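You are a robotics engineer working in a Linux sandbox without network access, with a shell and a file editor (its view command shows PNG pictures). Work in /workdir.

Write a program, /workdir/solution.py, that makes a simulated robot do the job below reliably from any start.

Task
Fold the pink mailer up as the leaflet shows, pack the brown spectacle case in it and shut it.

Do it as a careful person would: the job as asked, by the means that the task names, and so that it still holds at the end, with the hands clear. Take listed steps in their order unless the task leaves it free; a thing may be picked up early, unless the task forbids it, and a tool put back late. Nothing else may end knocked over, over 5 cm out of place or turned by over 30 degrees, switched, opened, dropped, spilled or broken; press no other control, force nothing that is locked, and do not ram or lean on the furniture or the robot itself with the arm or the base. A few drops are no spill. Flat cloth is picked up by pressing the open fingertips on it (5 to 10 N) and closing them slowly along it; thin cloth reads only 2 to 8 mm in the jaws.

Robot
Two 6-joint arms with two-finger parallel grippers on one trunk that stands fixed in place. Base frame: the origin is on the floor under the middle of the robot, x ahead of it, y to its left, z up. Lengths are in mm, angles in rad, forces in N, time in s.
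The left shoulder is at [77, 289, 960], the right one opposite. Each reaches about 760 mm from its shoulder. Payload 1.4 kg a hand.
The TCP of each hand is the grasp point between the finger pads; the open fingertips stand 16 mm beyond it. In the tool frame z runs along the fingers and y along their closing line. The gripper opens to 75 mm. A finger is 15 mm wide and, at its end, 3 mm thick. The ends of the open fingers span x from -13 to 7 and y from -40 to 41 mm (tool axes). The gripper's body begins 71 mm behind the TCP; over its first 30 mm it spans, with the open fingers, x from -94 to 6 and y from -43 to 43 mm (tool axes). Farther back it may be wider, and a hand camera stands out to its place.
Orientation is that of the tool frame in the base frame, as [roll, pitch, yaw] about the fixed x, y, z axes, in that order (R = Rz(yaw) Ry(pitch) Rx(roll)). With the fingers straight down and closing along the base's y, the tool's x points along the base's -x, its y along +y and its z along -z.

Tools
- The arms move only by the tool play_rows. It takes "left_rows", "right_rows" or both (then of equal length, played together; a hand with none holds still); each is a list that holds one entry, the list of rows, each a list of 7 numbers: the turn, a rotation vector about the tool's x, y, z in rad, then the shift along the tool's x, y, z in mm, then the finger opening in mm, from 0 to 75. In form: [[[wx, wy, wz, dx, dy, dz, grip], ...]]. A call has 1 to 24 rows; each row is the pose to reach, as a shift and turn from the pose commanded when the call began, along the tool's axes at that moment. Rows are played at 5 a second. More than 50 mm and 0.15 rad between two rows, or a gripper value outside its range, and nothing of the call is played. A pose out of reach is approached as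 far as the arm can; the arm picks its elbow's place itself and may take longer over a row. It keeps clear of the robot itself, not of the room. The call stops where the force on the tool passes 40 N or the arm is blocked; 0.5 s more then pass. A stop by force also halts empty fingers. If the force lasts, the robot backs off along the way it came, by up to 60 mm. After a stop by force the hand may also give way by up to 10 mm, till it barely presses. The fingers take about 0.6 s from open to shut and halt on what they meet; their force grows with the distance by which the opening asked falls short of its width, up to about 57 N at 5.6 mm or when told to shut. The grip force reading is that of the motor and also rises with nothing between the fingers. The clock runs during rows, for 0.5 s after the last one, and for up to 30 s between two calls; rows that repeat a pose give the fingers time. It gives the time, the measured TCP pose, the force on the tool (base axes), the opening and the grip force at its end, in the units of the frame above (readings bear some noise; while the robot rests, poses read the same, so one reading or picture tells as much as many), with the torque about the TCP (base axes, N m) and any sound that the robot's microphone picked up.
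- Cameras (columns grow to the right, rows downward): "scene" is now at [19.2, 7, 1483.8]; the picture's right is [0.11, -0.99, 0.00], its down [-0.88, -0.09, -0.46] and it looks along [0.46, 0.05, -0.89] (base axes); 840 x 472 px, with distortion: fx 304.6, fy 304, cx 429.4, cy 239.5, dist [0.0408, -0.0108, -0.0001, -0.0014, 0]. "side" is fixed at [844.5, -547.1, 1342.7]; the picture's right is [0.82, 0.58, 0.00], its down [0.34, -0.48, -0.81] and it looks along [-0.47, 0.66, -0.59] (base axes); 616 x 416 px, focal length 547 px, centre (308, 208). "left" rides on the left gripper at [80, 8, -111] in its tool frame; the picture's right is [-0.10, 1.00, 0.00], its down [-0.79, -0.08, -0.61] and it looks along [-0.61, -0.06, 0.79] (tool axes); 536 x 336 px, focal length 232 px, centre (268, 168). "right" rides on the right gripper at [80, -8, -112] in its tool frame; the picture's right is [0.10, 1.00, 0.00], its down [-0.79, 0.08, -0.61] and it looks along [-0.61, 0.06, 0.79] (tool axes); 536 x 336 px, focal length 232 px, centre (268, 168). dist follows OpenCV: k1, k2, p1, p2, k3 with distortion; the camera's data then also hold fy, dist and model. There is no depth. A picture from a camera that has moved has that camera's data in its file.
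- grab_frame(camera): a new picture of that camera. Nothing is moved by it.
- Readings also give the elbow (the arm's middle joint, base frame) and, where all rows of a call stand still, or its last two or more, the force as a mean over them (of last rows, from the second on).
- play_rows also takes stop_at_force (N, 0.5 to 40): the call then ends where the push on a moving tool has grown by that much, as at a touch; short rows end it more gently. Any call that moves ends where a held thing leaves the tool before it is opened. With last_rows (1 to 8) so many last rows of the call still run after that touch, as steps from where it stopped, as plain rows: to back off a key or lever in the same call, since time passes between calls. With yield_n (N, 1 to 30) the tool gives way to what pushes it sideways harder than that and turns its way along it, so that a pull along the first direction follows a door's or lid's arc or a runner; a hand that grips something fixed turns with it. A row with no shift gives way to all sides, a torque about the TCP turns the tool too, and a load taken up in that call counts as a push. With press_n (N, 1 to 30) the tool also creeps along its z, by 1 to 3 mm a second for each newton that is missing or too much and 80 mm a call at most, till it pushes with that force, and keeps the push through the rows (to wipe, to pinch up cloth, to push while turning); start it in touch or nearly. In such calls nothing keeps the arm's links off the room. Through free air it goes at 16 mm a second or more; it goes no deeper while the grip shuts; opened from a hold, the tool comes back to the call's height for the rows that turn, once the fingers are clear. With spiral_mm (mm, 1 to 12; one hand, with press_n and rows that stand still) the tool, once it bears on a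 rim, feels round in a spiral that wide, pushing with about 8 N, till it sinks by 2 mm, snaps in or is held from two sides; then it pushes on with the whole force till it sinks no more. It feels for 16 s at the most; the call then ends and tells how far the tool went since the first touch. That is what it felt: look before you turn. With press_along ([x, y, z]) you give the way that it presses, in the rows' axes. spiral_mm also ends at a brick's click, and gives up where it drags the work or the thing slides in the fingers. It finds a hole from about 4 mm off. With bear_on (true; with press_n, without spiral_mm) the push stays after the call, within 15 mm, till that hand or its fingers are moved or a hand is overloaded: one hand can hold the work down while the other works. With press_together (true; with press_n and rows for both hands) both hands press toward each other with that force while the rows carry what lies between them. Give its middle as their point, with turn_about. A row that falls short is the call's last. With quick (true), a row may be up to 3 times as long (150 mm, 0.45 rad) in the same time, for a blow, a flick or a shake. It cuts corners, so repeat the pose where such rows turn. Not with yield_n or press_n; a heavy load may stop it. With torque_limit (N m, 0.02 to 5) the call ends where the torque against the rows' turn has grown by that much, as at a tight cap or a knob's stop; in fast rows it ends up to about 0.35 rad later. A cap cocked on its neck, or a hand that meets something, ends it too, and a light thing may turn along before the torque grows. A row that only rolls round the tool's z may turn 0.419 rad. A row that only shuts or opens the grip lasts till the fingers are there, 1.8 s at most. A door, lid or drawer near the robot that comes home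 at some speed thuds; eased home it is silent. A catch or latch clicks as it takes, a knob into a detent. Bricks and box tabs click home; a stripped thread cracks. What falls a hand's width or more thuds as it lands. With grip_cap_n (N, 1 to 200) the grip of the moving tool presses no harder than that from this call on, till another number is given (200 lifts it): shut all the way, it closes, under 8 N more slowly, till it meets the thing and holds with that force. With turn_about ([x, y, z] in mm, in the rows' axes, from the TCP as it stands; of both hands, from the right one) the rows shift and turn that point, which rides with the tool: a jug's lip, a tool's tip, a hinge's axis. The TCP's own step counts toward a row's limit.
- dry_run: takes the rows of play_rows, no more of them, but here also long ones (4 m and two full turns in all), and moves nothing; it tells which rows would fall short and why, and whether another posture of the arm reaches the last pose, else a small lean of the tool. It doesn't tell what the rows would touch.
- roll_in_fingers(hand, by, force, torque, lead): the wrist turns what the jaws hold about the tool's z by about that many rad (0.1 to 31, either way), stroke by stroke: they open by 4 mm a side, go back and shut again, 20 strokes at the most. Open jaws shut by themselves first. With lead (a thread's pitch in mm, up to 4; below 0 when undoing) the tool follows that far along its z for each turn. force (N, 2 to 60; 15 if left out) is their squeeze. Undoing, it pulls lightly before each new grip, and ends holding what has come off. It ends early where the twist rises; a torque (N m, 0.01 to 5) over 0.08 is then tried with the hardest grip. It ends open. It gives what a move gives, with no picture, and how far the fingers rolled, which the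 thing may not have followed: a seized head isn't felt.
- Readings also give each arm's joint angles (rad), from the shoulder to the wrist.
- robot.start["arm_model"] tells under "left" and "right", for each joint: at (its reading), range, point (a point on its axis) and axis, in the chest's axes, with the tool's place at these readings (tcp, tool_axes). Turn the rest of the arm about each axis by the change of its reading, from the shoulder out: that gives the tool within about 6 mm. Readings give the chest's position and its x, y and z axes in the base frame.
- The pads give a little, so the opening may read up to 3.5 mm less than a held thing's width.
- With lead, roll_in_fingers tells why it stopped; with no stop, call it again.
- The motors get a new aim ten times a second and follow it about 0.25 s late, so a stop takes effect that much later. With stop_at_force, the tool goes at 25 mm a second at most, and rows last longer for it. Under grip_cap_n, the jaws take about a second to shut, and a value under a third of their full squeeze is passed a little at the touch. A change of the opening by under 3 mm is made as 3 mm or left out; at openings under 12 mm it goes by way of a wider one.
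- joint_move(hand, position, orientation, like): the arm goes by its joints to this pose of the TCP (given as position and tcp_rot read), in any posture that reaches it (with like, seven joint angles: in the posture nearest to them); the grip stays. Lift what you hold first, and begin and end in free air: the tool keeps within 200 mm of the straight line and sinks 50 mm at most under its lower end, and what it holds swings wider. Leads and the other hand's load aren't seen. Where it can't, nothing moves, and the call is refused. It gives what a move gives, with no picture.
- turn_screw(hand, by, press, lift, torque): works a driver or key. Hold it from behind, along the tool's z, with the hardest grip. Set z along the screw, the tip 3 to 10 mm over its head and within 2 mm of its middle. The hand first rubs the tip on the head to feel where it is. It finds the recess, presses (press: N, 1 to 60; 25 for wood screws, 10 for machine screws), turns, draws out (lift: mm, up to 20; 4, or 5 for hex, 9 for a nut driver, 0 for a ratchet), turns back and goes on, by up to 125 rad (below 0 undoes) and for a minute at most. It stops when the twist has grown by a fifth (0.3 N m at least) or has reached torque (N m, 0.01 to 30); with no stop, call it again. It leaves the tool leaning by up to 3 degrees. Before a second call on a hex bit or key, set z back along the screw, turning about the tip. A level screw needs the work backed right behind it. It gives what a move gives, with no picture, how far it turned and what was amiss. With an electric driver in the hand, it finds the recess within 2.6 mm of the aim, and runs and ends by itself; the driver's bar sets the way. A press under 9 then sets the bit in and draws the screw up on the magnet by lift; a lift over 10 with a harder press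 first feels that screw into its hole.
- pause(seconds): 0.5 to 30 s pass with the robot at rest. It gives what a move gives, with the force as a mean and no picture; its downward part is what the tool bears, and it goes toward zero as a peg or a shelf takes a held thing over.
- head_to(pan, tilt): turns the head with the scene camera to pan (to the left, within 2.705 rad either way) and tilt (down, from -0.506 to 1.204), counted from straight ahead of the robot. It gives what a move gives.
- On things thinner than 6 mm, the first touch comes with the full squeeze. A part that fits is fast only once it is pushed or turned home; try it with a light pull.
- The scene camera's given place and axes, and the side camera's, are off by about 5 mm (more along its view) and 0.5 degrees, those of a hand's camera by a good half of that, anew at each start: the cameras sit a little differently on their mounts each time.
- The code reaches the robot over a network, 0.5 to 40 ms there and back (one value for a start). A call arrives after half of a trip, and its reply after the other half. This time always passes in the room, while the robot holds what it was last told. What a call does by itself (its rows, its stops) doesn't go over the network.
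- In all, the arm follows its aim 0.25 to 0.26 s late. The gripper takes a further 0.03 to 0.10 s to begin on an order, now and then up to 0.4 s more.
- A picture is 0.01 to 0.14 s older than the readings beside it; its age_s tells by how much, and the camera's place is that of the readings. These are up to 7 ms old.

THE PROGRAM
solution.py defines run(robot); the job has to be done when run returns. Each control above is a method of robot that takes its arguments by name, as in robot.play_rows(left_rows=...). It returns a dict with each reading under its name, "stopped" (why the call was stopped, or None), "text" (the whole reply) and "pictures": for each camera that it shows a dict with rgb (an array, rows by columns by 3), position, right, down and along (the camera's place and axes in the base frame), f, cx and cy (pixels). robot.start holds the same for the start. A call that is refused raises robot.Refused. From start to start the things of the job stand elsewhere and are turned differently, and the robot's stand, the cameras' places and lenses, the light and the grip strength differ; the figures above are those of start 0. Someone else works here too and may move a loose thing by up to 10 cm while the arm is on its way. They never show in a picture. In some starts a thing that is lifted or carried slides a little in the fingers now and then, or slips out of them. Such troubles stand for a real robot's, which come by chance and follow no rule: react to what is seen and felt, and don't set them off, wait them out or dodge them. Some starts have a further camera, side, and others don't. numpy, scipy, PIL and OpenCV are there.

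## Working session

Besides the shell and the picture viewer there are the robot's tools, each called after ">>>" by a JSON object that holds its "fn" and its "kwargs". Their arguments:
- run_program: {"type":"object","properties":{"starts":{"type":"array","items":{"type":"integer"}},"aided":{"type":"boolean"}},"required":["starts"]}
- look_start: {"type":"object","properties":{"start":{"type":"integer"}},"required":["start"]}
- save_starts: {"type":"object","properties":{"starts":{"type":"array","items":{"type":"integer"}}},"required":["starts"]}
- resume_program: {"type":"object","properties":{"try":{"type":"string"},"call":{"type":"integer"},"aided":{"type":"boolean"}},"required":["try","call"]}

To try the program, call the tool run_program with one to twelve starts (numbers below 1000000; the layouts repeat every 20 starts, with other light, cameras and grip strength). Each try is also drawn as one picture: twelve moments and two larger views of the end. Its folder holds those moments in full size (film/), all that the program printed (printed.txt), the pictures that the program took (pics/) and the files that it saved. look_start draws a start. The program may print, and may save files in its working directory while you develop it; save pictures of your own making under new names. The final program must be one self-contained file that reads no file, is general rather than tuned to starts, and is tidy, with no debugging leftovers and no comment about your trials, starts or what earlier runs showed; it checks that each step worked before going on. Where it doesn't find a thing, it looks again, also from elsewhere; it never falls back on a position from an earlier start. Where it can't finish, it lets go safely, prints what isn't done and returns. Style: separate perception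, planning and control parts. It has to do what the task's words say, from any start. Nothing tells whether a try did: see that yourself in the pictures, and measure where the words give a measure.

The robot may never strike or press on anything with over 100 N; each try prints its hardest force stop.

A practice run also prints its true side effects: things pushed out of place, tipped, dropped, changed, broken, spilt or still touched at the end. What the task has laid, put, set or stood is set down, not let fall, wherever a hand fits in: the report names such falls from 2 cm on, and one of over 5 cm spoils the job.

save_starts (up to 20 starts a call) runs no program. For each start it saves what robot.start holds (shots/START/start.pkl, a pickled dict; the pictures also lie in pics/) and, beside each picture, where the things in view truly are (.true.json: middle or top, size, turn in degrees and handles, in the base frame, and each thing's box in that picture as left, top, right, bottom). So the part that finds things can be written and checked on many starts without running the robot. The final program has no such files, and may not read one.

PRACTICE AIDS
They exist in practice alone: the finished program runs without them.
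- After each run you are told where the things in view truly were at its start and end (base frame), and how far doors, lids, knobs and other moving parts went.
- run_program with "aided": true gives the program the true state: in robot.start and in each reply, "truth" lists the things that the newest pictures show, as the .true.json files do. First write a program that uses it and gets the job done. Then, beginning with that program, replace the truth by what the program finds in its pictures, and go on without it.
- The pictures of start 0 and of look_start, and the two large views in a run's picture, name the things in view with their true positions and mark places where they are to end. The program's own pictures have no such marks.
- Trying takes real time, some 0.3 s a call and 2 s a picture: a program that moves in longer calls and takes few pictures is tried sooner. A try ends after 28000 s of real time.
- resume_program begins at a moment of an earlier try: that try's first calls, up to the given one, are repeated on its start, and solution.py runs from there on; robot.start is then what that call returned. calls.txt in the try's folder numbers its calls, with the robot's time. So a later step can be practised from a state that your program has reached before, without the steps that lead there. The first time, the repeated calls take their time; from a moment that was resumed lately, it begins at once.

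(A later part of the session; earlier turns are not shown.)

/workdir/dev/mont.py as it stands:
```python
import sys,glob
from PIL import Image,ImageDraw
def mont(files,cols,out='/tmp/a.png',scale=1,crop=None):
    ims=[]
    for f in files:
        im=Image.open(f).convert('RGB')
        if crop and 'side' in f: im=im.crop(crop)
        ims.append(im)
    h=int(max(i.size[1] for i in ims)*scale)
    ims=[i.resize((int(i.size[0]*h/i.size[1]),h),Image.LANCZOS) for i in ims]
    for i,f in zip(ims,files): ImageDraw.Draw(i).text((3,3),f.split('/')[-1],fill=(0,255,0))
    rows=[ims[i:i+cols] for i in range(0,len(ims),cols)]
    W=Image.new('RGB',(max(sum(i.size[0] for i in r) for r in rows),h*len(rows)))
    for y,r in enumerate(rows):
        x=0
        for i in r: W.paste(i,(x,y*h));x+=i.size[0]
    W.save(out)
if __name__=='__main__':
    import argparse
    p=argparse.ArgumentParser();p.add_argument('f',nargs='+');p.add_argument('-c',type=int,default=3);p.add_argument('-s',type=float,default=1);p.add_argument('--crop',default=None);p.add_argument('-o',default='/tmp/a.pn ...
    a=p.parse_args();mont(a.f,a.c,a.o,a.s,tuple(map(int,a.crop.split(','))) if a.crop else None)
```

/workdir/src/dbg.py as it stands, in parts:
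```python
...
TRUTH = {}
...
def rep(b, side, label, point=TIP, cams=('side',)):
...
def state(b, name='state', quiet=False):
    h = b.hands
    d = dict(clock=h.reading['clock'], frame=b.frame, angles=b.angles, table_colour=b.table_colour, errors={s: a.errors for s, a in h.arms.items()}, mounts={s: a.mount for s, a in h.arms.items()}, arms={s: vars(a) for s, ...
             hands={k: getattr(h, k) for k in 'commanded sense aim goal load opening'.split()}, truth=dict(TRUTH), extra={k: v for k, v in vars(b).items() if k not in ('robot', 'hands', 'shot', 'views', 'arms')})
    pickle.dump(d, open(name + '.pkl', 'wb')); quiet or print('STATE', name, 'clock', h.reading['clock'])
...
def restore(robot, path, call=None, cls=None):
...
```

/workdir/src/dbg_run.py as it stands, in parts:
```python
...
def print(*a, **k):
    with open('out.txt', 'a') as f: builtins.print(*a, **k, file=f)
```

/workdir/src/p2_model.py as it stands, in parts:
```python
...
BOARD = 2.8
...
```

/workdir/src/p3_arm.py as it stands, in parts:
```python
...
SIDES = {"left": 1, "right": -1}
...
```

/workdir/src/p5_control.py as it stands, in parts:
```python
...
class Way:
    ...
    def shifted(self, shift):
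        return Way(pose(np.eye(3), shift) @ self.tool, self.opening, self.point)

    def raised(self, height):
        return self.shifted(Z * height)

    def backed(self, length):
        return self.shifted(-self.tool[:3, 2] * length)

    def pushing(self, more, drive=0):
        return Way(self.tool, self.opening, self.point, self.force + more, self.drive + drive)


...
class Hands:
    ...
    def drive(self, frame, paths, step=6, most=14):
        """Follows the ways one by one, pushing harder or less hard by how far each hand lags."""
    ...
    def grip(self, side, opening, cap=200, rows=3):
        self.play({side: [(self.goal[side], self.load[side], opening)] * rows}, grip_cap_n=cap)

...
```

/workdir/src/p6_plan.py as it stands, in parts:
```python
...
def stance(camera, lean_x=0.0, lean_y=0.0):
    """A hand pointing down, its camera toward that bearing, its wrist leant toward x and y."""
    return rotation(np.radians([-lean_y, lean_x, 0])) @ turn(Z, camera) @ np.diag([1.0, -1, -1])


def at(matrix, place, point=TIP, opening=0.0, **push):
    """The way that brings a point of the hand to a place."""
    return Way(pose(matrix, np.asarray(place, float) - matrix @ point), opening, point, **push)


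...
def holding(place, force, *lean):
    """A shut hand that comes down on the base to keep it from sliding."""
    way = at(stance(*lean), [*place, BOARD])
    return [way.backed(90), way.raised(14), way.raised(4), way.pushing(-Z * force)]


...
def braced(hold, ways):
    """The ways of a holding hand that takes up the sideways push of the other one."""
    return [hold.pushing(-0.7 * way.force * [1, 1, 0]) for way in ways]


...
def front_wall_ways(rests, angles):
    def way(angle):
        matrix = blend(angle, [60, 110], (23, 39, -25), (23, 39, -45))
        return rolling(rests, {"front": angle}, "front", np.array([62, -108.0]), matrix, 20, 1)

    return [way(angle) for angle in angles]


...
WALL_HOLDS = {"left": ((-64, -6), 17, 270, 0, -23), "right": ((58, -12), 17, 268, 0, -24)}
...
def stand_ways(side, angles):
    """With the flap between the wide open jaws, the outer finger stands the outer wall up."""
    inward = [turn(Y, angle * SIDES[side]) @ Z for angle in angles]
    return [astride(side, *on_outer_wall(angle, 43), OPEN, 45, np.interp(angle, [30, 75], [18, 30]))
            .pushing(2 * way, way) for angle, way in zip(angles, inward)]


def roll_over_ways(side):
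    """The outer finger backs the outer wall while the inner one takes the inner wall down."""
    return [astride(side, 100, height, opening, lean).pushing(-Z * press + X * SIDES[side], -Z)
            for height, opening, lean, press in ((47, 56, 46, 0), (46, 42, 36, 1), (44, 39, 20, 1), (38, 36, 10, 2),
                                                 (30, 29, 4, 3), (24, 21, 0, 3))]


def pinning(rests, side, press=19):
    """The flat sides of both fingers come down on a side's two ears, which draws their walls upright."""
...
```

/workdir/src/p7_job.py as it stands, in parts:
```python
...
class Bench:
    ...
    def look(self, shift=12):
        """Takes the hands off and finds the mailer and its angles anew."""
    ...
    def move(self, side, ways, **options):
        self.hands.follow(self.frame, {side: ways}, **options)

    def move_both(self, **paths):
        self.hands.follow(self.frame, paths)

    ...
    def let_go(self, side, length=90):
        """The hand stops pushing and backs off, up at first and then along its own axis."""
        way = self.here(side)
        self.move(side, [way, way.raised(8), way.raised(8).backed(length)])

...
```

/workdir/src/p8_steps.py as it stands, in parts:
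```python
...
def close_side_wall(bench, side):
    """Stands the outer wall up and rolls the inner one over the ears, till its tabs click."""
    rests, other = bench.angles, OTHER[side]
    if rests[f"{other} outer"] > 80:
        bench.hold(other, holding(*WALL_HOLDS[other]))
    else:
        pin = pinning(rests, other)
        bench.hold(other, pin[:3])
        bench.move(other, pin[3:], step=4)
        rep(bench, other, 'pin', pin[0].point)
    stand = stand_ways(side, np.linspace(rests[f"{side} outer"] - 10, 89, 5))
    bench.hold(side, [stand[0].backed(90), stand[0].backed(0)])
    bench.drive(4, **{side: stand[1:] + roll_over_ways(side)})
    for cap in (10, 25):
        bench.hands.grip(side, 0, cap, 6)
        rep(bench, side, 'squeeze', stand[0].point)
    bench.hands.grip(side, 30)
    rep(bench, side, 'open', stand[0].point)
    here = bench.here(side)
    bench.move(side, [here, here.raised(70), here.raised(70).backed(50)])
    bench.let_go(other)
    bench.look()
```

```bash
ls -t /tmp/*.py | head -20; cat /tmp/e9.py; for f in $(grep -l "ear_way" /tmp/*.py); do echo "## $f"; cat $f; done | head -80; cat /workdir/runs/033_start0/out.txt | cut -c1-200 | tail -60
```

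```text
/tmp/e2.py
/tmp/e9.py
/tmp/e8.py
/tmp/e7.py
/tmp/e6.py
/tmp/e5.py
/tmp/e4.py
/tmp/e3.py
/tmp/e1.py
/tmp/d8.py
/tmp/d9.py
/tmp/d7.py
/tmp/d6.py
/tmp/lf3.py
/tmp/lf2.py
/tmp/d5.py
/tmp/lf.py
/tmp/d4.py
/tmp/t7.py
/tmp/t6.py
exec(open('/workdir/src/chk.py').read())
FR[:]=[on_table(415,-20,-73),on_table(428,90,-68)]
R={**dict.fromkeys(NAMES[1:],0),'front':86,'back':84,'lid':0,**{f'{s} {p} ear':88 for s in SIDES for p in ('front','back')}}
import sys
side=sys.argv[1];s=-SIDES[side]
A={**R,side+' outer':90,side+' top':70,side+' inner':110}
if side=='left': A.update({'right outer':90,'right top':90,'right inner':90})
def build(x):
    M=stance(x[0],x[1],x[2]);Mc=stance(270,0,x[5]);c=at(Mc,[99.5*s,x[4],26],pad(Mc,X*s,9),9)
    return [({side:c,OTHER[side]:at(M,[92*s,x[3],z])},A) for z in (72,52)]
ig=[side+' '+k for k in ('outer','top','inner')]+[f'{side} {p} ear' for p in ('front','back')]
G={'right':([180,-38,0,25,-20,-38],[160,-30,8,25,-20,-38],[200,-30,0,25,-20,-40],[270,-35,-20,28,-20,-40]),
   'left':([0,38,0,25,-20,-38],[180,35,0,25,-20,-38],[20,30,8,25,-20,-38])}
for x0 in G[side]:
    optimise(side,build,x0,[12,5,6,6,6,4],ig,n=90,pen=lambda x:max(abs(x[3])-35,0)+max(abs(x[4])-25,0)+.25*abs(x[1]))
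## /tmp/e1.py
exec(open('/workdir/src/chk.py').read())
FR[:]=[on_table(405,-20,-74),on_table(430,90,-68)]
R={'front':77,'back':74,'lid':0,'left inner':19,'right inner':19}
def ratio(RR,ear,a,w):
    p=apply(inverse(panel_poses({**RR,ear:a})[NAMES.index(ear)]),w.place());return (abs(p[1])-56.5)/(abs(p[0])-95)
def mk(ear):
    side=ear.split()[0];other=OTHER[side]
    RR=dict(R)
    if 'front' in ear: RR[side+' back ear']=78
    if side=='right': RR.update({'left back ear':78,'left front ear':78})
    hold=holding(*EAR_HOLDS[other])[-1]
    def W(x,a): return ear_way(RR,ear,a,blend(a,[20,70,158],x[:3],x[3:6],x[6:9]))
    def b(x):
        st=[({side:W(x,-20).backed(70),other:hold},RR)]
        for a in (-20,20,45,70,115,156): st.append(({side:W(x,a),other:hold},{**RR,ear:max(a,0)}))
        return st
    return b,lambda x:[ratio(RR,ear,a,W(x,a)) for a in (0,20,45,70,115,156)]
X0={'right front ear':[345,16,-28,330,30,-18,300,42,-8],
'right back ear':[240,41,-17,243,40,-26,228,9,-45],
'left front ear':[150,-10,-22,160,-25,-12,170,-35,3],
'left back ear':[285,-47,-3,293,-42,-24,279,-3,-43]}
for ear in list(X0)[int(sys.argv[1])::2]:
    x0=np.array(X0[ear],float);sc=np.array([12,6,6]*3);b,r=mk(ear)
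    x=optimise(ear,b,x0,sc,(':'+ear,),n=250,pen=lambda x:.3*np.sum(((x-x0)/sc)**2)**.5+.03*(abs(x[0]-x[3])+abs(x[6]-x[3]))+np.dot(r(x),[12,12,8,3,2,2]))
    print('   ratio',np.round(r(x),2))
## /tmp/e3.py
exec(open('/tmp/e1.py').read().split('X0={')[0])
FR[:]=[on_table(412,-20,-74),on_table(425,90,-70)]
for ear in ('left front ear',):
    side=ear.split()[0];s=-SIDES[side];hold=holding(*EAR_HOLDS[OTHER[side]])[-1];RR={**R,side+' back ear':78};res=[]
    for cam,lx,ly in product(range(110,336,10) if s<0 else range(200,381,20),range(0,51,6),range(-36,19,6)):
        M=stance(cam,s*lx,ly);r=[ratio(RR,ear,a,ear_way(RR,ear,a,M)) for a in (0,15,30)]
        if max(r)<.52:
            m=margin(FR,[({side:ear_way(RR,ear,-20,M).backed(d),OTHER[side]:hold},RR) for d in (0,60)],(':'+ear,))
            res.append((round(m),cam,s*lx,ly,np.round(r,2).tolist()))
    print(ear);[print('  ',x) for x in sorted(res)[::-1][:25]]
## /tmp/e4.py
exec(open('/tmp/e1.py').read().split('X0={')[0])
for ear in EAR_STANCES: print(ear,[round(ratio(R,ear,a,ear_ways(R,ear,[a])[0]),2) for a in (0,15,30,45,60,80,100,120,140,156)])
  l [-85. 118.  25.] err [ -8.   1. -10.] F1+2 box [-2.  3.  4.] LW=2 back=51
  l [-84. 104.  35.] err [ -7.  -5. -11.] F0+3 box [-2.  3.  5.] LW=3 back=62
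  l [-83.  87.  47.] err [ -6. -13. -10.] F1+2 box [-3.  4.  6.] LBE=2 back=72
  l [-84.  81.  52.] err [ -7.  -7. -12.] F2+2 box [-3.  4.  6.] LBE=5 LW=-2 back=76 lid=-2
  l [-84.  74.  56.] err [ -8.  -1. -11.] F3+2 box [-3.  4.  6.] LBE=3 LW=-11 back=82
  l [-73.  44.  66.] err [  1. -17.  -0.] F4-2 box [-2.  3.  5.] LBE=1 LW=-0 back=111 lid=2
  l [-71.  44.  65.] err [ 1. -5.  2.] F4-3 box [-2.  3.  5.] 
  l [-71.  36.  56.] err [-1. -2. -0.] F5-3 box [-2.  3.  5.] back=120
  l [-71.  32.  46.] err [-3.  1. -5.] F6-3 box [-2.  3.  5.] back=129
  l [-71.  31.  40.] err [-3.  6. -7.] F7-3 box [-2.  3.  5.] LBE=-0 back=134
  l [-71.  30.  38.] err [-3. 10. -5.] F7-2 box [-2.  3.  5.] LBE=-2 back=136
  l [-70.  28.  36.] err [-2. 12. -3.] F7-1 box [-2.  3.  5.] LBE=-7 back=139
  l [-71.  25.  34.] err [-3. 12. -2.] F7+0 box [-2.  3.  5.] LBE=-13 back=141
  l [-71.  24.  33.] err [-3. 11. -4.] F7+1 box [-2.  3.  5.] LBE=-16 back=142 lid=-0
end     l t435 tip [-71.  24.  33.] err [-3. 11. -4.] rot 2 f [-3.  5.  8.] w0/42N box [-2.  3.  5.] LI=17 RI=20 LBE=-16 front=16 back=142
LOOK9 call 273 t448 at 414,-15,-76 moved [-3.  7. -7.] vs [-0.  0. -0.] 0.88 LI=17 RI=20 LBE=-3 front=15 RBE=-3 back=76
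  r [  62. -105.   13.] err [-0.  1. -1.] F3+0 box [ 0. -0.  0.] RO=1 front=20
  r [  62. -100.   25.] err [0. 3. 2.] F2-1 box [ 0. -0.  0.] front=35
  r [ 63. -99.  31.] err [ 1. -1. -1.] F3-0 box [ 0. -0.  0.] front=39
  r [ 63. -96.  36.] err [ 1. -5. -4.] F3+1 box [ 0. -0.  0.] front=45
  r [ 57. -73.  37.] err [-5.  3.  4.] F5+0 box [ 0. -0.  0.] front=68
  r [ 59. -66.  40.] err [-3.  3.  3.] F6-1 box [ 0. -0.  0.] front=78
  r [ 59. -61.  41.] err [-3.  1.  2.] F6-1 box [ 0. -0.  0.] front=86
  r [ 59. -53.  40.] err [-3.  1.  1.] F7-1 box [ 0. -0.  0.] front=97
  r [ 60. -46.  38.] err [-2.  1.  1.] F8-1 box [ 0. -0.  0.] front=108
  r [ 62. -37.  33.] err [-0.  3. -2.] F9-2 box [ 0. -0.  0.] front=123
  r [ 62. -32.  29.] err [-0.  2. -2.] F9-3 box [ 0. -0.  0.] front=134
  r [ 62. -31.  26.] err [ 0. -1. -1.] F10-3 box [ 0. -0.  0.] LFE=-4 RFE=-4 front=137
  r [ 62. -30.  25.] err [-0. -3.  0.] F10-2 box [ 0. -0.  0.] LFE=-10 RFE=-10 front=140
  r [ 62. -28.  23.] err [-0. -2. -0.] F10-2 box [ 0. -0.  0.] LFE=-16 RFE=-16 front=142
  r [ 62. -28.  23.] err [ 0. -2. -0.] F10-2 box [ 0. -0.  0.] LFE=-18 RFE=-18
end     r t476 tip [ 61. -23.  31.] err [ 0. -2. -0.] rot 0 f [ 1. -8. 10.] w20/0N box [ 0. -0.  0.] LI=17 LFE=-18 RI=20 RFE=-18 LBE=-3 front=143 RBE=-3 back=76
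LOOK10 call 302 t487 at 414,-15,-76 moved [ 0. -0. -0.] vs [-0.  0. -0.] 0.86 LI=17 LFE=-4 RI=20 RFE=-4 LBE=-3 front=78 RBE=-3 back=76
```

```bash
cd /workdir/src; cat > x_b.py <<'E'
def run(robot):
    b = bench = restore(robot, '/workdir/runs/033_start0/s09.pkl')
    try:
        TRUTH['verbose'] = 1
        rests = bench.angles
        hold = holding((4, 10), 19, 184, -27, -2)
        ways = front_wall_ways(rests, [*np.linspace(rests["front"], 130, 9), 140, 148, 156, 163, 169, 174, 176])
        bench.hold("left", hold)
        bench.hold("right", [ways[0].shifted([0, -30, 70]), ways[0].shifted([0, -14, 3]), ways[0].shifted([0, -3, 0])])
        bench.drive(right=ways, left=braced(hold[-1], ways))
        rep(bench, 'right', 'end', cams=('side',))
        back = front_wall_ways({**rests, "front": 92}, [160, 145, 130, 115, 100, 88])
        bench.move_both(right=back, left=[hold[-1]])
        bench.move("right", [back[-1].shifted([0, -15, 5]), back[-1].shifted([20, -25, 70])])
        bench.let_go("left")
        bench.look()
    except Trouble as e: print('TROUBLE', e)
E
./mk x_b.py
```

```text
(no output)
```

>>> {"fn": "resume_program", "kwargs": {"try": "033_start0", "call": 273, "aided": true}}

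```text
start 0: the program ran to its end; ended at 490 s after 30 calls; force stops 0; side effects: none; picture: runs/046_start0/film.png
truly, at the start (base frame, mm): pink mailer middle [401.0, 27.0, 741.0], turned -80.0 degrees; brown spectacle case middle [606.0, -123.0, 756.0], turned -175.0 degrees; pink mailer inside top [405.0, 28.0, 743.0], turned -80.0 degrees; pink mailer left front ear middle [301.0, 131.0, 741.0], turned to -0.0 degrees (shut 90.0, open 0.0); pink mailer left outer wall middle [380.0, 149.0, 741.0], turned to -0.0 degrees (shut 90.0, open 0.0); pink mailer front wall middle [321.0, 13.0, 741.0], turned to 0.0 degrees (shut 90.0, open 0.0); pink mailer left wall top middle [375.0, 178.0, 741.0], turned to 0.0 degrees (shut 90.0, open 0.0); pink mailer left inner wall middle [370.0, 206.0, 741.0], turned to 0.0 degrees (shut 90.0, open 0.0); pink mailer right front ear middle [342.0, -105.0, 741.0], turned to -0.0 degrees (shut 90.0, open 0.0); pink mailer left back ear middle [460.0, 159.0, 741.0], turned to 0.0 degrees (shut 90.0, open 0.0); pink mailer right wall top middle [428.0, -123.0, 741.0], turned to 0.0 degrees (shut 90.0, open 0.0); pink mailer right outer wall middle [423.0, -95.0, 741.0], turned to -0.0 degrees (shut 90.0, open 0.0); pink mailer back wall middle [482.0, 41.0, 741.0], turned to -0.0 degrees (shut 90.0, open 0.0); pink mailer right inner wall middle [433.0, -151.0, 741.0], turned to 0.0 degrees (shut 90.0, open 0.0); pink mailer left lid wing middle [544.0, 159.0, 741.0], turned to 0.0 degrees (shut 90.0, open 0.0); pink mailer right back ear middle [501.0, -77.0, 741.0], turned to 0.0 degrees (shut 90.0, open 0.0)
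truly, at the end (base frame, mm): pink mailer middle [402.0, -27.0, 741.0], turned -77.0 degrees; brown spectacle case middle [620.0, -301.0, 756.0], turned 173.0 degrees; pink mailer inside top [406.0, -26.0, 743.0], turned -77.0 degrees; pink mailer left lid wing middle [459.0, 94.0, 846.0], turned to -0.4 degrees (shut 90.0, open 0.0); pink mailer right lid wing middle [506.0, -112.0, 846.0], turned to 0.0 degrees (shut 90.0, open 0.0); pink mailer right front ear middle [358.0, -155.0, 766.0], turned to -36.6 degrees (shut 90.0, open 0.0); pink mailer tuck flap middle [500.0, -5.0, 919.0], turned to -0.0 degrees (shut 90.0, open 0.0); pink mailer right inner wall middle [442.0, -202.0, 750.0], turned to 20.4 degrees (shut 90.0, open 0.0); pink mailer right wall top middle [436.0, -176.0, 742.0], turned to -0.3 degrees (shut 90.0, open 0.0); pink mailer right outer wall middle [429.0, -148.0, 742.0], turned to 0.2 degrees (shut 90.0, open 0.0); pink mailer left back ear middle [438.0, 103.0, 765.0], turned to -3.4 degrees (shut 90.0, open 0.0); pink mailer lid middle [482.0, -9.0, 844.0], turned to 0.1 degrees (shut 90.0, open 0.0); pink mailer right back ear middle [491.0, -130.0, 765.0], turned to -3.4 degrees (shut 90.0, open 0.0); pink mailer left inner wall middle [362.0, 148.0, 749.0], turned to 16.9 degrees (shut 90.0, open 0.0); pink mailer left wall top middle [368.0, 122.0, 742.0], turned to -0.5 degrees (shut 90.0, open 0.0); pink mailer left outer wall middle [374.0, 94.0, 742.0], turned to 0.1 degrees (shut 90.0, open 0.0)
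truly, parts that move: pink mailer left front ear turns from 90 (shut) to 0 (open) degrees: -0 at the start, -76.4 to -0 on the way, -38.6 at the end; pink mailer left outer wall turns from 90 (shut) to 0 (open) degrees: -0 at the start, -0 to 1.2 on the way, 0.1 at the end; pink mailer front wall turns from 90 (shut) to 0 (open) degrees: 0 at the start, 0 to 160.3 on the way, 90 at the end; pink mailer left wall top turns from 90 (shut) to 0 (open) degrees: 0 at the start, -0.5 to 0 on the way, -0.5 at the end; pink mailer left inner wall turns from 90 (shut) to 0 (open) degrees: 0 at the start, 0 to 16.9 on the way, 16.9 at the end; pink mailer right front ear turns from 90 (shut) to 0 (open) degrees: -0 at the start, -71 to -0 on the way, -36.6 at the end; pink mailer left back ear turns from 90 (shut) to 0 (open) degrees: 0 at the start, -16.4 to 5.3 on the way, -3.4 at the end; pink mailer right wall top turns from 90 (shut) to 0 (open) degrees: 0 at the start, -0.3 to 0 on the way, -0.3 at the end
```

```bash
/workdir/last | cut -c1-230
```

```text
/workdir/runs/046_start0
  r [  62. -105.   13.] err [ 0.  2. -1.] F3+0 box [ 0. -0.  0.] RO=1 front=21
  r [ 63. -99.  26.] err [1. 3. 1.] F3-0 box [ 0. -0.  0.] front=37
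  r [ 64. -97.  32.] err [ 2. -3. -4.] F3+1 box [ 0. -0.  0.] front=42
  r [ 64. -90.  39.] err [ 2. -5. -5.] F4+2 box [ 0. -0.  0.] front=52
  r [ 60. -59.  44.] err [-2. 10.  7.] F5-0 box [ 0. -0.  0.] front=88
  r [ 62. -53.  45.] err [0. 7. 5.] F6-2 box [ 0. -0.  0.] front=97
  r [ 62. -47.  43.] err [-0.  4.  4.] F7-3 box [ 0. -0.  0.] front=106
  r [ 62. -37.  38.] err [0. 4. 2.] F8-3 box [ 0. -0.  0.] front=120
  r [ 62. -30.  32.] err [-0.  3.  0.] F9-4 box [ 0. -0.  0.] front=133
  r [ 61. -27.  29.] err [-1.  1.  2.] F10-4 box [ 0. -0.  0.] LFE=-5 RFE=-5 front=138
  r [ 61. -26.  26.] err [-1. -1.  3.] F10-3 box [ 0. -0.  0.] LFE=-15 RFE=-15 front=142
  r [ 62. -24.  23.] err [-0. -2.  5.] F11-2 box [ 0. -0.  0.] LFE=-24 RFE=-24 front=146
  r [ 62. -23.  19.] err [-0. -3.  5.] F11-1 box [ 0. -0.  0.] LFE=-39 RFE=-39 front=150
  r [ 60. -22.  12.] err [-2. -3.  2.] F12-0 box [ 0. -0.  0.] LFE=-72 RFE=-71 front=159
  r [ 61. -22.  11.] err [-1. -3.  4.] F12+1 box [ 0. -0.  0.] LFE=-76 front=160
  r [ 61. -22.  11.] err [-1. -4.  5.] F12+2 box [ 0. -0.  0.] 
end     r t477 tip [ 60. -17.  19.] err [-1. -4.  5.] rot 2 f [  2. -11.  22.] w19/0N box [ 0. -0.  0.] LI=17 LFE=-76 RI=20 RFE=-70 LBE=-3 front=160 RBE=-3 back=76
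LOOK10 call 303 t489 at 414,-15,-76 moved [-0. -0. -0.] vs [-0. -0. -0.] 0.73 LI=17 LFE=-76 RI=20 RFE=-37 LBE=-3 front=90 RBE=-3 back=76
```

```bash
cd /workdir/src; cat > x_b.py <<'E'
def run(robot):
    b = bench = restore(robot, '/workdir/runs/045_start0/s13.pkl')
    try:
        TRUTH['verbose'] = 1
        side, other = 'right', 'left'
        pin = pinning(b.angles, other, 12)
        bench.hold(other, pin[:3])
        bench.move(other, pin[3:], step=4)
        rep(bench, other, 'pin', pin[0].point)
        here = bench.here(other)
        bench.move(other, [here, here.raised(30), here.shifted([-40, 0, 90])])
        bench.look()
        rests = bench.angles
        bench.hold(other, holding(*WALL_HOLDS[other]))
        stand = stand_ways(side, np.linspace(rests[f"{side} outer"] - 10, 89, 5))
        bench.hold(side, [stand[0].backed(90), stand[0].backed(0)])
        bench.drive(4, **{side: stand[1:] + roll_over_ways(side)})
        for cap in (10, 25):
            bench.hands.grip(side, 0, cap, 6)
            rep(bench, side, 'squeeze', stand[0].point)
        state(b, 'sq'); print(TRUTH['calls'])
        here = bench.here(side)
        for f in (10, 20, 28):
            bench.move(side, [here.pushing(-Z * f)], grip=0, grip_cap_n=12)
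            rep(bench, side, 'wipe', stand[0].point)
        bench.move(side, [bench.here(side)], grip=0)
        bench.hands.grip(side, 30)
        rep(bench, side, 'open', stand[0].point)
    except Trouble as e: print('TROUBLE', e)
E
./mk x_b.py
```

```text
(no output)
```

>>> {"fn": "resume_program", "kwargs": {"try": "045_start0", "call": 411, "aided": true}}

```text
start 0: the program ran to its end; ended at 710 s after 39 calls; force stops 0; side effects: sale mailer is still touched; sale mailer right inner is still touched; picture: runs/047_start0/film.png
truly, at the start (base frame, mm): pink mailer middle [401.0, 27.0, 741.0], turned -80.0 degrees; brown spectacle case middle [606.0, -123.0, 756.0], turned -175.0 degrees; pink mailer inside top [405.0, 28.0, 743.0], turned -80.0 degrees; pink mailer left front ear middle [301.0, 131.0, 741.0], turned to -0.0 degrees (shut 90.0, open 0.0); pink mailer left outer wall middle [380.0, 149.0, 741.0], turned to -0.0 degrees (shut 90.0, open 0.0); pink mailer front wall middle [321.0, 13.0, 741.0], turned to 0.0 degrees (shut 90.0, open 0.0); pink mailer left wall top middle [375.0, 178.0, 741.0], turned to 0.0 degrees (shut 90.0, open 0.0); pink mailer left inner wall middle [370.0, 206.0, 741.0], turned to 0.0 degrees (shut 90.0, open 0.0); pink mailer right front ear middle [342.0, -105.0, 741.0], turned to -0.0 degrees (shut 90.0, open 0.0); pink mailer left back ear middle [460.0, 159.0, 741.0], turned to 0.0 degrees (shut 90.0, open 0.0); pink mailer right wall top middle [428.0, -123.0, 741.0], turned to 0.0 degrees (shut 90.0, open 0.0); pink mailer right outer wall middle [423.0, -95.0, 741.0], turned to -0.0 degrees (shut 90.0, open 0.0); pink mailer back wall middle [482.0, 41.0, 741.0], turned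 to -0.0 degrees (shut 90.0, open 0.0); pink mailer right inner wall middle [433.0, -151.0, 741.0], turned to 0.0 degrees (shut 90.0, open 0.0); pink mailer left lid wing middle [544.0, 159.0, 741.0], turned to 0.0 degrees (shut 90.0, open 0.0); pink mailer right back ear middle [501.0, -77.0, 741.0], turned to 0.0 degrees (shut 90.0, open 0.0)
truly, at the end (base frame, mm): pink mailer middle [403.0, -27.0, 741.0], turned -77.0 degrees; brown spectacle case middle [620.0, -301.0, 756.0], turned 173.0 degrees; pink mailer inside top [407.0, -26.0, 743.0], turned -77.0 degrees; pink mailer right wall top middle [425.0, -122.0, 795.0], turned to 55.0 degrees (shut 90.0, open 0.0); pink mailer right inner wall middle [421.0, -105.0, 776.0], turned to 92.6 degrees (shut 90.0, open 0.0); pink mailer right outer wall middle [425.0, -124.0, 767.0], turned to 87.8 degrees (shut 90.0, open 0.0); pink mailer right front ear middle [389.0, -128.0, 770.0], turned to 89.0 degrees (shut 90.0, open 0.0); pink mailer left front ear middle [345.0, 65.0, 769.0], turned to 73.6 degrees (shut 90.0, open 0.0); pink mailer right back ear middle [460.0, -112.0, 770.0], turned to 89.0 degrees (shut 90.0, open 0.0); pink mailer left back ear middle [418.0, 81.0, 769.0], turned to 74.3 degrees (shut 90.0, open 0.0); pink mailer left outer wall middle [376.0, 94.0, 742.0], turned to 0.7 degrees (shut 90.0, open 0.0); pink mailer front wall middle [344.0, -40.0, 766.0], turned to 80.1 degrees (shut 90.0, open 0.0); pink mailer left wall top middle [370.0, 123.0, 742.0], turned to -0.5 degrees (shut 90.0, open 0.0); pink mailer back wall middle [463.0, -13.0, 767.0], turned to 80.1 degrees (shut 90.0, open 0.0); pink mailer right lid wing middle [500.0, -113.0, 847.0], turned to 0.0 degrees (shut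 90.0, open 0.0); pink mailer left inner wall middle [364.0, 149.0, 750.0], turned to 16.9 degrees (shut 90.0, open 0.0)
truly, parts that move: pink mailer left front ear turns from 90 (shut) to 0 (open) degrees: -0 at the start, -0 to 80.3 on the way, 73.6 at the end; pink mailer left outer wall turns from 90 (shut) to 0 (open) degrees: -0 at the start, -0 to 1 on the way, 0.7 at the end; pink mailer front wall turns from 90 (shut) to 0 (open) degrees: 0 at the start, 0 to 80.3 on the way, 80.1 at the end; pink mailer left wall top turns from 90 (shut) to 0 (open) degrees: 0 at the start, -0.5 to 0 on the way, -0.5 at the end; pink mailer left inner wall turns from 90 (shut) to 0 (open) degrees: 0 at the start, 0 to 16.9 on the way, 16.9 at the end; pink mailer right front ear turns from 90 (shut) to 0 (open) degrees: -0 at the start, -0 to 100.2 on the way, 89 at the end; pink mailer left back ear turns from 90 (shut) to 0 (open) degrees: 0 at the start, 0 to 81.7 on the way, 74.3 at the end; pink mailer right wall top turns from 90 (shut) to 0 (open) degrees: 0 at the start, -0.3 to 87.7 on the way, 55 at the end
```

```bash
/workdir/last | cut -c1-230
```

```text
/workdir/runs/047_start0
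      ('l', array([405., 152., 984.]), array([-0.,  1., -1.])) ('r', array([ 253., -377.,  988.]), array([ 3., -0.,  0.]))
      ('l', array([376., 108., 885.]), array([ 2., -1., -0.])) ('r', array([ 253., -377.,  988.]), array([1., 0., 0.]))
      ('l', array([385.,  68., 806.]), array([0., 0., 1.])) ('r', array([ 253., -377.,  988.]), array([ 1., -0.,  0.]))
      ('l', array([380.,  71., 786.]), array([-1.,  4., 17.])) ('r', array([ 253., -377.,  988.]), array([1., 2., 0.]))
pin     l t666 tip [-106.   -3.   38.] err [-10.  -2.  -3.] rot 3 f [-4. -0. 17.] w21/0N box [0. 1. 0.] LI=17 LFE=74 RI=12 RFE=83 LBE=74 RT=42 RO=33 front=80 RBE=80 back=83
      ('l', array([372., 112., 878.]), array([-1., -1., -1.])) ('r', array([ 253., -377.,  988.]), array([1., 1., 0.]))
      ('l', array([404., 152., 984.]), array([-4.,  2., -1.])) ('r', array([ 389., -220.,  950.]), array([-3., -1.,  0.]))
LOOK14 call 422 t674 at 414,-15,-76 moved [-0.  1. -2.] vs [-1.  0. -2.] 0.90 LI=17 LFE=74 RI=12 RFE=83 LBE=74 RT=42 RO=33 front=78 RBE=80 back=77
      ('l', array([404., 151., 984.]), array([-2.,  2.,  0.])) ('r', array([ 252., -378.,  988.]), array([ 1., -0.,  1.]))
      ('l', array([342.,  24., 844.]), array([ 2., -2., -0.])) ('r', array([ 251., -377.,  988.]), array([ 2., -0.,  0.]))
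      ('l', array([374.,  34., 758.]), array([-2.,  0., 19.])) ('r', array([ 251., -377.,  988.]), array([1., 0., 1.]))
      ('l', array([374.,  34., 758.]), array([-1.,  0., 19.])) ('r', array([ 418., -207.,  853.]), array([-2., -0.,  1.]))
      ('l', array([374.,  34., 758.]), array([-1., -0., 20.])) ('r', array([ 432., -143.,  789.]), array([ 0., -1.,  0.]))
      ('l', array([374.,  34., 758.]), array([ 0.,  1., 21.])) ('r', array([ 428., -134.,  800.]), array([ 2., -2., -2.]))
  r [127.   0.  28.] err [-5.  0.  0.] F2-1 box [ 1. -0.  2.] RO=50 lid=-0
      ('l', array([374.,  34., 758.]), array([ 0.,  0., 20.])) ('r', array([ 426., -130.,  804.]), array([ 2., -1., -1.]))
  r [123.  -1.  34.] err [-0. -1. -2.] F2-1 box [ 1. -0.  2.] RO=59
      ('l', array([374.,  34., 758.]), array([-0.,  2., 20.])) ('r', array([ 424., -121.,  807.]), array([ 2., -2., -2.]))
  r [114.  -1.  39.] err [ 2. -1. -3.] F2+0 box [ 1. -0.  2.] RFE=84 RO=72 RBE=84 back=76
      ('l', array([374.,  34., 758.]), array([-2.,  0., 20.])) ('r', array([ 421., -109.,  810.]), array([ 0., -2., -1.]))
  r [102.  -1.  42.] err [ 2. -1. -2.] F2+0 box [ 1. -0.  2.] RFE=89 RO=88 RBE=90
      ('l', array([374.,  34., 758.]), array([-1.,  0., 19.])) ('r', array([ 423., -118.,  806.]), array([-1., -1.,  1.]))
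  r [101.  -1.  45.] err [ 1. -1. -2.] F1+0 box [ 1. -0.  2.] RT=41 RO=87 RBE=89
      ('l', array([374.,  34., 758.]), array([-1.,  0., 20.])) ('r', array([ 421., -118.,  801.]), array([ 0., -2., -0.]))
  r [101.  -1.  45.] err [ 1. -1. -1.] F1-0 box [ 1. -0.  2.] RI=18 RFE=91 RT=45 RO=89 RBE=92
      ('l', array([374.,  34., 758.]), array([-0., -0., 20.])) ('r', array([ 419., -115.,  800.]), array([-1., -2.,  0.]))
  r [100.  -1.  44.] err [-0. -1.  0.] F1-0 box [ 1. -0.  2.] RI=28 RFE=95 RT=56 RO=90 RBE=96
      ('l', array([374.,  34., 758.]), array([-1.,  0., 19.])) ('r', array([ 419., -113.,  795.]), array([-2., -3.,  4.]))
  r [98.  0. 41.] err [-2.  0.  3.] F2+0 box [ 1. -0.  2.] RI=41 RFE=100 RT=60 RO=92 RBE=102 back=76
      ('l', array([374.,  34., 758.]), array([-1., -1., 19.])) ('r', array([ 420., -115.,  791.]), array([-3., -4.,  8.]))
  r [97.  1. 38.] err [-3.  1.  8.] F3+2 box [ 1. -0.  2.] RI=71 RT=52 RBE=99
      ('l', array([374.,  34., 758.]), array([-1.,  0., 18.])) ('r', array([ 421., -118.,  790.]), array([-6., -4., 16.]))
  r [97.  1. 37.] err [-3.  1. 13.] F3+4 box [ 1. -0.  2.] RI=94 RFE=95 RT=46 RO=92 RBE=95
      ('l', array([374.,  34., 758.]), array([-1.,  0., 19.])) ('r', array([ 421., -118.,  789.]), array([-5., -4., 15.]))
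squeeze r t701 tip [125.   1.  36.] err [-2.  1. 12.] rot 0 f [ 3. -5. 15.] w20/7N box [ 1. -0.  2.] LI=17 LFE=74 RI=100 RFE=94 LBE=74 RT=45 RO=91 front=78 RBE=94 back=77
      ('l', array([374.,  34., 758.]), array([-1.,  0., 18.])) ('r', array([ 422., -120.,  789.]), array([-5., -4., 14.]))
squeeze r t703 tip [126.   1.  36.] err [-1.  1. 12.] rot 0 f [ 3. -5. 14.] w17/20N box [ 1. -0.  2.] LI=17 LFE=74 RI=108 RFE=93 LBE=74 RT=43 RO=91 front=78 RBE=93 back=78
STATE sq clock 702.7
441
      ('l', array([374.,  34., 758.]), array([-1.,  1., 21.])) ('r', array([ 421., -121.,  789.]), array([ 1., -0.,  6.]))
wipe    r t704 tip [128.   0.  35.] err [ 1. -1. -1.] rot 0 f [1. 1. 6.] w17/12N box [ 1. -0.  2.] LI=17 LFE=74 RI=108 RFE=93 LBE=74 RT=43 RO=91 front=78 RBE=93 back=78
      ('l', array([374.,  34., 758.]), array([-0.,  1., 20.])) ('r', array([ 419., -122.,  788.]), array([ 0., -1., 15.]))
wipe    r t705 tip [128.  -3.  34.] err [ 2. -4. -2.] rot 1 f [ 1.  0. 15.] w16/9N box [ 1. -0.  2.] LI=17 LFE=74 RI=109 RFE=92 LBE=74 RT=45 RO=91 front=79 RBE=93 back=79
      ('l', array([374.,  34., 758.]), array([-1.,  1., 20.])) ('r', array([ 415., -123.,  783.]), array([ 1., -1., 21.]))
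wipe    r t706 tip [129.  -6.  29.] err [ 2. -8. -7.] rot 2 f [ 2.  1. 21.] w16/9N box [ 1. -0.  2.] LI=17 LFE=74 RI=109 RFE=92 LBE=74 RT=48 RO=91 front=79 RBE=92 back=79
      ('l', array([374.,  34., 758.]), array([-2.,  1., 22.])) ('r', array([ 422., -122.,  782.]), array([ 0., -1., -1.]))
      ('l', array([374.,  34., 758.]), array([-1., -0., 20.])) ('r', array([ 421., -121.,  781.]), array([0., 0., 1.]))
open    r t710 tip [128.   0.  29.] err [-1.  7. -0.] rot 2 f [-0.  1.  1.] w30/1N box [ 1. -0.  2.] LI=17 LFE=74 RI=93 RFE=89 LBE=74 RT=55 RO=88 front=80 RBE=89 back=80
```

```bash
cd /workdir/src; cat >> p6_plan.py <<'E'


def ear_clamp_ways(side):
    """Jaws that come down astride both ears of a side, and their way on down to the base."""
    s, matrix = -SIDES[side], stance(270, 0, -25)
    return [at(matrix, [x * s, 2, z], opening=opening, force=-Z * press) for x, z, opening, press in
            ((104, 120, 40, 0), (104, 70, 40, 0), (103, 25, 40, 0), (97, 25, 16, 0), (96, BOARD, 0, 18))]
E
cat > x_b.py <<'E'
def run(robot):
    b = bench = restore(robot, '/workdir/runs/047_start0/s14.pkl')
    try:
        TRUTH['verbose'] = 1; TRUTH['both'] = 0
        side, other = 'right', 'left'
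        clamp = ear_clamp_ways(other)
        bench.hold(other, clamp[:4])
        bench.hands.grip(other, 0, 10, 6)
        rep(bench, other, 'clamp')
        bench.move(other, clamp[4:], step=3, grip=0)
        rep(bench, other, 'wiped')
        bench.hands.grip(other, 0, 30, 3)
        rests = bench.angles
        stand = stand_ways(side, np.linspace(rests[f"{side} outer"] - 10, 89, 5))
        bench.hold(side, [stand[0].backed(90), stand[0].backed(0)])
        bench.drive(4, **{side: stand[1:] + roll_over_ways(side)})
        for cap in (10, 25):
            bench.hands.grip(side, 0, cap, 6)
            rep(bench, side, 'squeeze', stand[0].point)
        state(b, 'sq'); print(TRUTH['calls'])
        here = bench.here(side)
        for f in (10, 20):
            bench.move(side, [here.pushing(-Z * f)], grip=0, grip_cap_n=12)
            rep(bench, side, 'wipe', stand[0].point)
        bench.move(side, [bench.here(side)], grip=0)
        bench.hands.grip(side, 30)
        rep(bench, side, 'open', stand[0].point)
    except Trouble as e: print('TROUBLE', e)
E
./mk x_b.py
```

```text
(no output)
```

>>> {"fn": "resume_program", "kwargs": {"try": "047_start0", "call": 422, "aided": true}}

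```text
start 0: the program ran to its end; ended at 715 s after 32 calls; force stops 0; side effects: sale mailer right inner is still touched; sale mailer left side is still touched; sale mailer left front ear is still touched; picture: runs/048_start0/film.png
truly, at the start (base frame, mm): pink mailer middle [401.0, 27.0, 741.0], turned -80.0 degrees; brown spectacle case middle [606.0, -123.0, 756.0], turned -175.0 degrees; pink mailer inside top [405.0, 28.0, 743.0], turned -80.0 degrees; pink mailer left front ear middle [301.0, 131.0, 741.0], turned to -0.0 degrees (shut 90.0, open 0.0); pink mailer left outer wall middle [380.0, 149.0, 741.0], turned to -0.0 degrees (shut 90.0, open 0.0); pink mailer front wall middle [321.0, 13.0, 741.0], turned to 0.0 degrees (shut 90.0, open 0.0); pink mailer left wall top middle [375.0, 178.0, 741.0], turned to 0.0 degrees (shut 90.0, open 0.0); pink mailer left inner wall middle [370.0, 206.0, 741.0], turned to 0.0 degrees (shut 90.0, open 0.0); pink mailer right front ear middle [342.0, -105.0, 741.0], turned to -0.0 degrees (shut 90.0, open 0.0); pink mailer left back ear middle [460.0, 159.0, 741.0], turned to 0.0 degrees (shut 90.0, open 0.0); pink mailer right wall top middle [428.0, -123.0, 741.0], turned to 0.0 degrees (shut 90.0, open 0.0); pink mailer right outer wall middle [423.0, -95.0, 741.0], turned to -0.0 degrees (shut 90.0, open 0.0); pink mailer back wall middle [482.0, 41.0, 741.0], turned to -0.0 degrees (shut 90.0, open 0.0); pink mailer right inner wall middle [433.0, -151.0, 741.0], turned to 0.0 degrees (shut 90.0, open 0.0); pink mailer left lid wing middle [544.0, 159.0, 741.0], turned to 0.0 degrees (shut 90.0, open 0.0); pink mailer right back ear middle [501.0, -77.0, 741.0], turned to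 0.0 degrees (shut 90.0, open 0.0)
truly, at the end (base frame, mm): pink mailer middle [404.0, -22.0, 741.0], turned -77.0 degrees; brown spectacle case middle [620.0, -301.0, 756.0], turned 173.0 degrees; pink mailer inside top [408.0, -21.0, 743.0], turned -77.0 degrees; pink mailer right inner wall middle [421.0, -93.0, 795.0], turned to 24.7 degrees (shut 90.0, open 0.0); pink mailer left front ear middle [338.0, 76.0, 769.0], turned to 52.5 degrees (shut 90.0, open 0.0); pink mailer right wall top middle [427.0, -120.0, 794.0], turned to 71.4 degrees (shut 90.0, open 0.0); pink mailer left outer wall middle [376.0, 99.0, 741.0], turned to -0.0 degrees (shut 90.0, open 0.0); pink mailer right outer wall middle [427.0, -121.0, 767.0], turned to 83.2 degrees (shut 90.0, open 0.0); pink mailer left back ear middle [418.0, 86.0, 770.0], turned to 74.3 degrees (shut 90.0, open 0.0); pink mailer left wall top middle [369.0, 127.0, 741.0], turned to 0.0 degrees (shut 90.0, open 0.0); pink mailer right front ear middle [390.0, -124.0, 770.0], turned to 87.8 degrees (shut 90.0, open 0.0); pink mailer right back ear middle [462.0, -107.0, 770.0], turned to 87.6 degrees (shut 90.0, open 0.0); pink mailer left inner wall middle [363.0, 153.0, 749.0], turned to 16.9 degrees (shut 90.0, open 0.0); pink mailer right lid wing middle [506.0, -106.0, 846.0], turned to 0.0 degrees (shut 90.0, open 0.0); pink mailer front wall middle [344.0, -36.0, 766.0], turned to 79.2 degrees (shut 90.0, open 0.0); pink mailer back wall middle [464.0, -8.0, 767.0], turned to 77.9 degrees (shut 90.0, open 0.0)
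truly, parts that move: pink mailer left front ear turns from 90 (shut) to 0 (open) degrees: -0 at the start, -0 to 80.2 on the way, 52.5 at the end; pink mailer left outer wall turns from 90 (shut) to 0 (open) degrees: -0 at the start, -0 to 3.4 on the way, -0 at the end; pink mailer front wall turns from 90 (shut) to 0 (open) degrees: 0 at the start, 0 to 80.4 on the way, 79.2 at the end; pink mailer left wall top turns from 90 (shut) to 0 (open) degrees: 0 at the start, -0.5 to 0 on the way, 0 at the end; pink mailer left inner wall turns from 90 (shut) to 0 (open) degrees: 0 at the start, 0 to 16.9 on the way, 16.9 at the end; pink mailer right front ear turns from 90 (shut) to 0 (open) degrees: -0 at the start, -0 to 114.3 on the way, 87.8 at the end; pink mailer left back ear turns from 90 (shut) to 0 (open) degrees: 0 at the start, 0 to 81.6 on the way, 74.3 at the end; pink mailer right wall top turns from 90 (shut) to 0 (open) degrees: 0 at the start, 0 to 74.5 on the way, 71.4 at the end
```

```bash
/workdir/last | cut -c1-230
```

```text
/workdir/runs/048_start0
clamp   l t684 tip [-96.   3.  24.] err [ 1.  1. -1.] rot 0 f [-1.  1.  0.] w0/0N box [ 1. -0.  2.] LI=17 LFE=74 RI=12 RFE=83 LBE=74 RT=42 RO=33 front=78 RBE=80 back=77
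wiped   l t687 tip [-110.  -12.    1.] err [-14. -14.  -1.] rot 4 f [-2. -1. 23.] w0/0N box [ 1. -0.  2.] LI=17 LFE=50 RI=12 RFE=83 LBE=74 RT=42 RO=33 front=78 RBE=80 back=77
  r [128.   0.  31.] err [-4.  0.  3.] F2-1 box [ 1. -0.  2.] LFE=52 LO=2 RO=44 front=77 back=75 lid=4
  r [124.   1.  36.] err [ 1.  1. -0.] F2-1 box [ 1. -0.  2.] LFE=53 LO=3 RO=47 back=74 lid=6
  r [116.   1.  41.] err [ 3.  1. -1.] F2-0 box [ 1. -0.  2.] RO=61
  r [102.   1.  44.] err [ 2.  1. -0.] F2+0 box [ 1. -0.  2.] RFE=88 RO=84 RBE=87 back=75 lid=2
  r [101.   1.  49.] err [1. 1. 2.] F1+1 box [ 1. -0.  2.] LFE=50 LO=-0 RI=11 RFE=89 RT=30 RO=87 RBE=89 back=74 lid=1
  !! t700 ['stopped in row 2 (right hand): the held thing left the tool; the commanded pose is now the measured one']
  r [97.  7. 55.] err [-3.  7.  9.] F1+3 box [ 1. -5.  4.] LFE=54 RI=19 RFE=85 RT=65 RO=74 RBE=84 back=75 lid=-1
  r [96.  7. 53.] err [-4.  7.  9.] F1+4 box [ 1. -5.  4.] RI=22 RT=74
  r [95.  6. 54.] err [-5.  6. 16.] F2+4 box [ 1. -5.  4.] RBE=85 lid=-1
  r [92.  7. 54.] err [-8.  7. 24.] F3+4 box [ 1. -5.  4.] RI=26 RFE=86 RT=72 RO=78 RBE=91
  r [88.  6. 52.] err [-12.   6.  28.] F3+4 box [ 1. -5.  4.] RFE=91 RO=82 RBE=100
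squeeze r t708 tip [115.   9.  51.] err [-12.   9.  27.] rot 3 f [  2. -10.  25.] w0/44N box [ 1. -5.  4.] LI=17 LFE=52 RI=21 RFE=114 LBE=74 RT=71 RO=94 front=80 RBE=122 back=80 lid=-2
squeeze r t710 tip [115.   9.  51.] err [-12.   9.  27.] rot 3 f [ 2. -8. 24.] w0/44N box [ 1. -5.  4.] LI=17 LFE=52 RI=21 RFE=114 LBE=74 RT=72 RO=94 front=80 RBE=122 back=80
STATE sq clock 709.8
447
wipe    r t711 tip [114.   8.  51.] err [-1. -1. -0.] rot 0 f [1. 0. 9.] w0/44N box [ 1. -5.  4.] LI=17 LFE=52 RI=21 RFE=114 LBE=74 RT=72 RO=94 front=80 RBE=122 back=80
wipe    r t712 tip [114.   5.  50.] err [-1. -3. -1.] rot 1 f [ 1. -0. 17.] w0/44N box [ 1. -5.  4.] LI=17 LFE=52 RI=21 RFE=114 LBE=74 RT=72 RO=94 front=80 RBE=122 back=80
open    r t715 tip [112.   9.  54.] err [-2.  4.  4.] rot 1 f [ 1. -0.  2.] w30/0N box [ 1. -5.  4.] LI=17 LFE=52 RI=25 RFE=88 LBE=74 RT=71 RO=83 front=79 RBE=88 back=78 lid=-2
```

```bash
cd /workdir; ls runs/048_start0/pics; python3 dev/mont.py $(ls runs/048_start0/pics/*side.png | head -3) -c 3 -s 3 --crop 200,120,400,330
```

```text
482_side.json
482_side.png
487_side.json
487_side.png
489_side.json
489_side.png
506_side.json
506_side.png
508_side.json
508_side.png
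510_side.json
510_side.png
512_side.json
512_side.png
515_side.json
515_side.png
```

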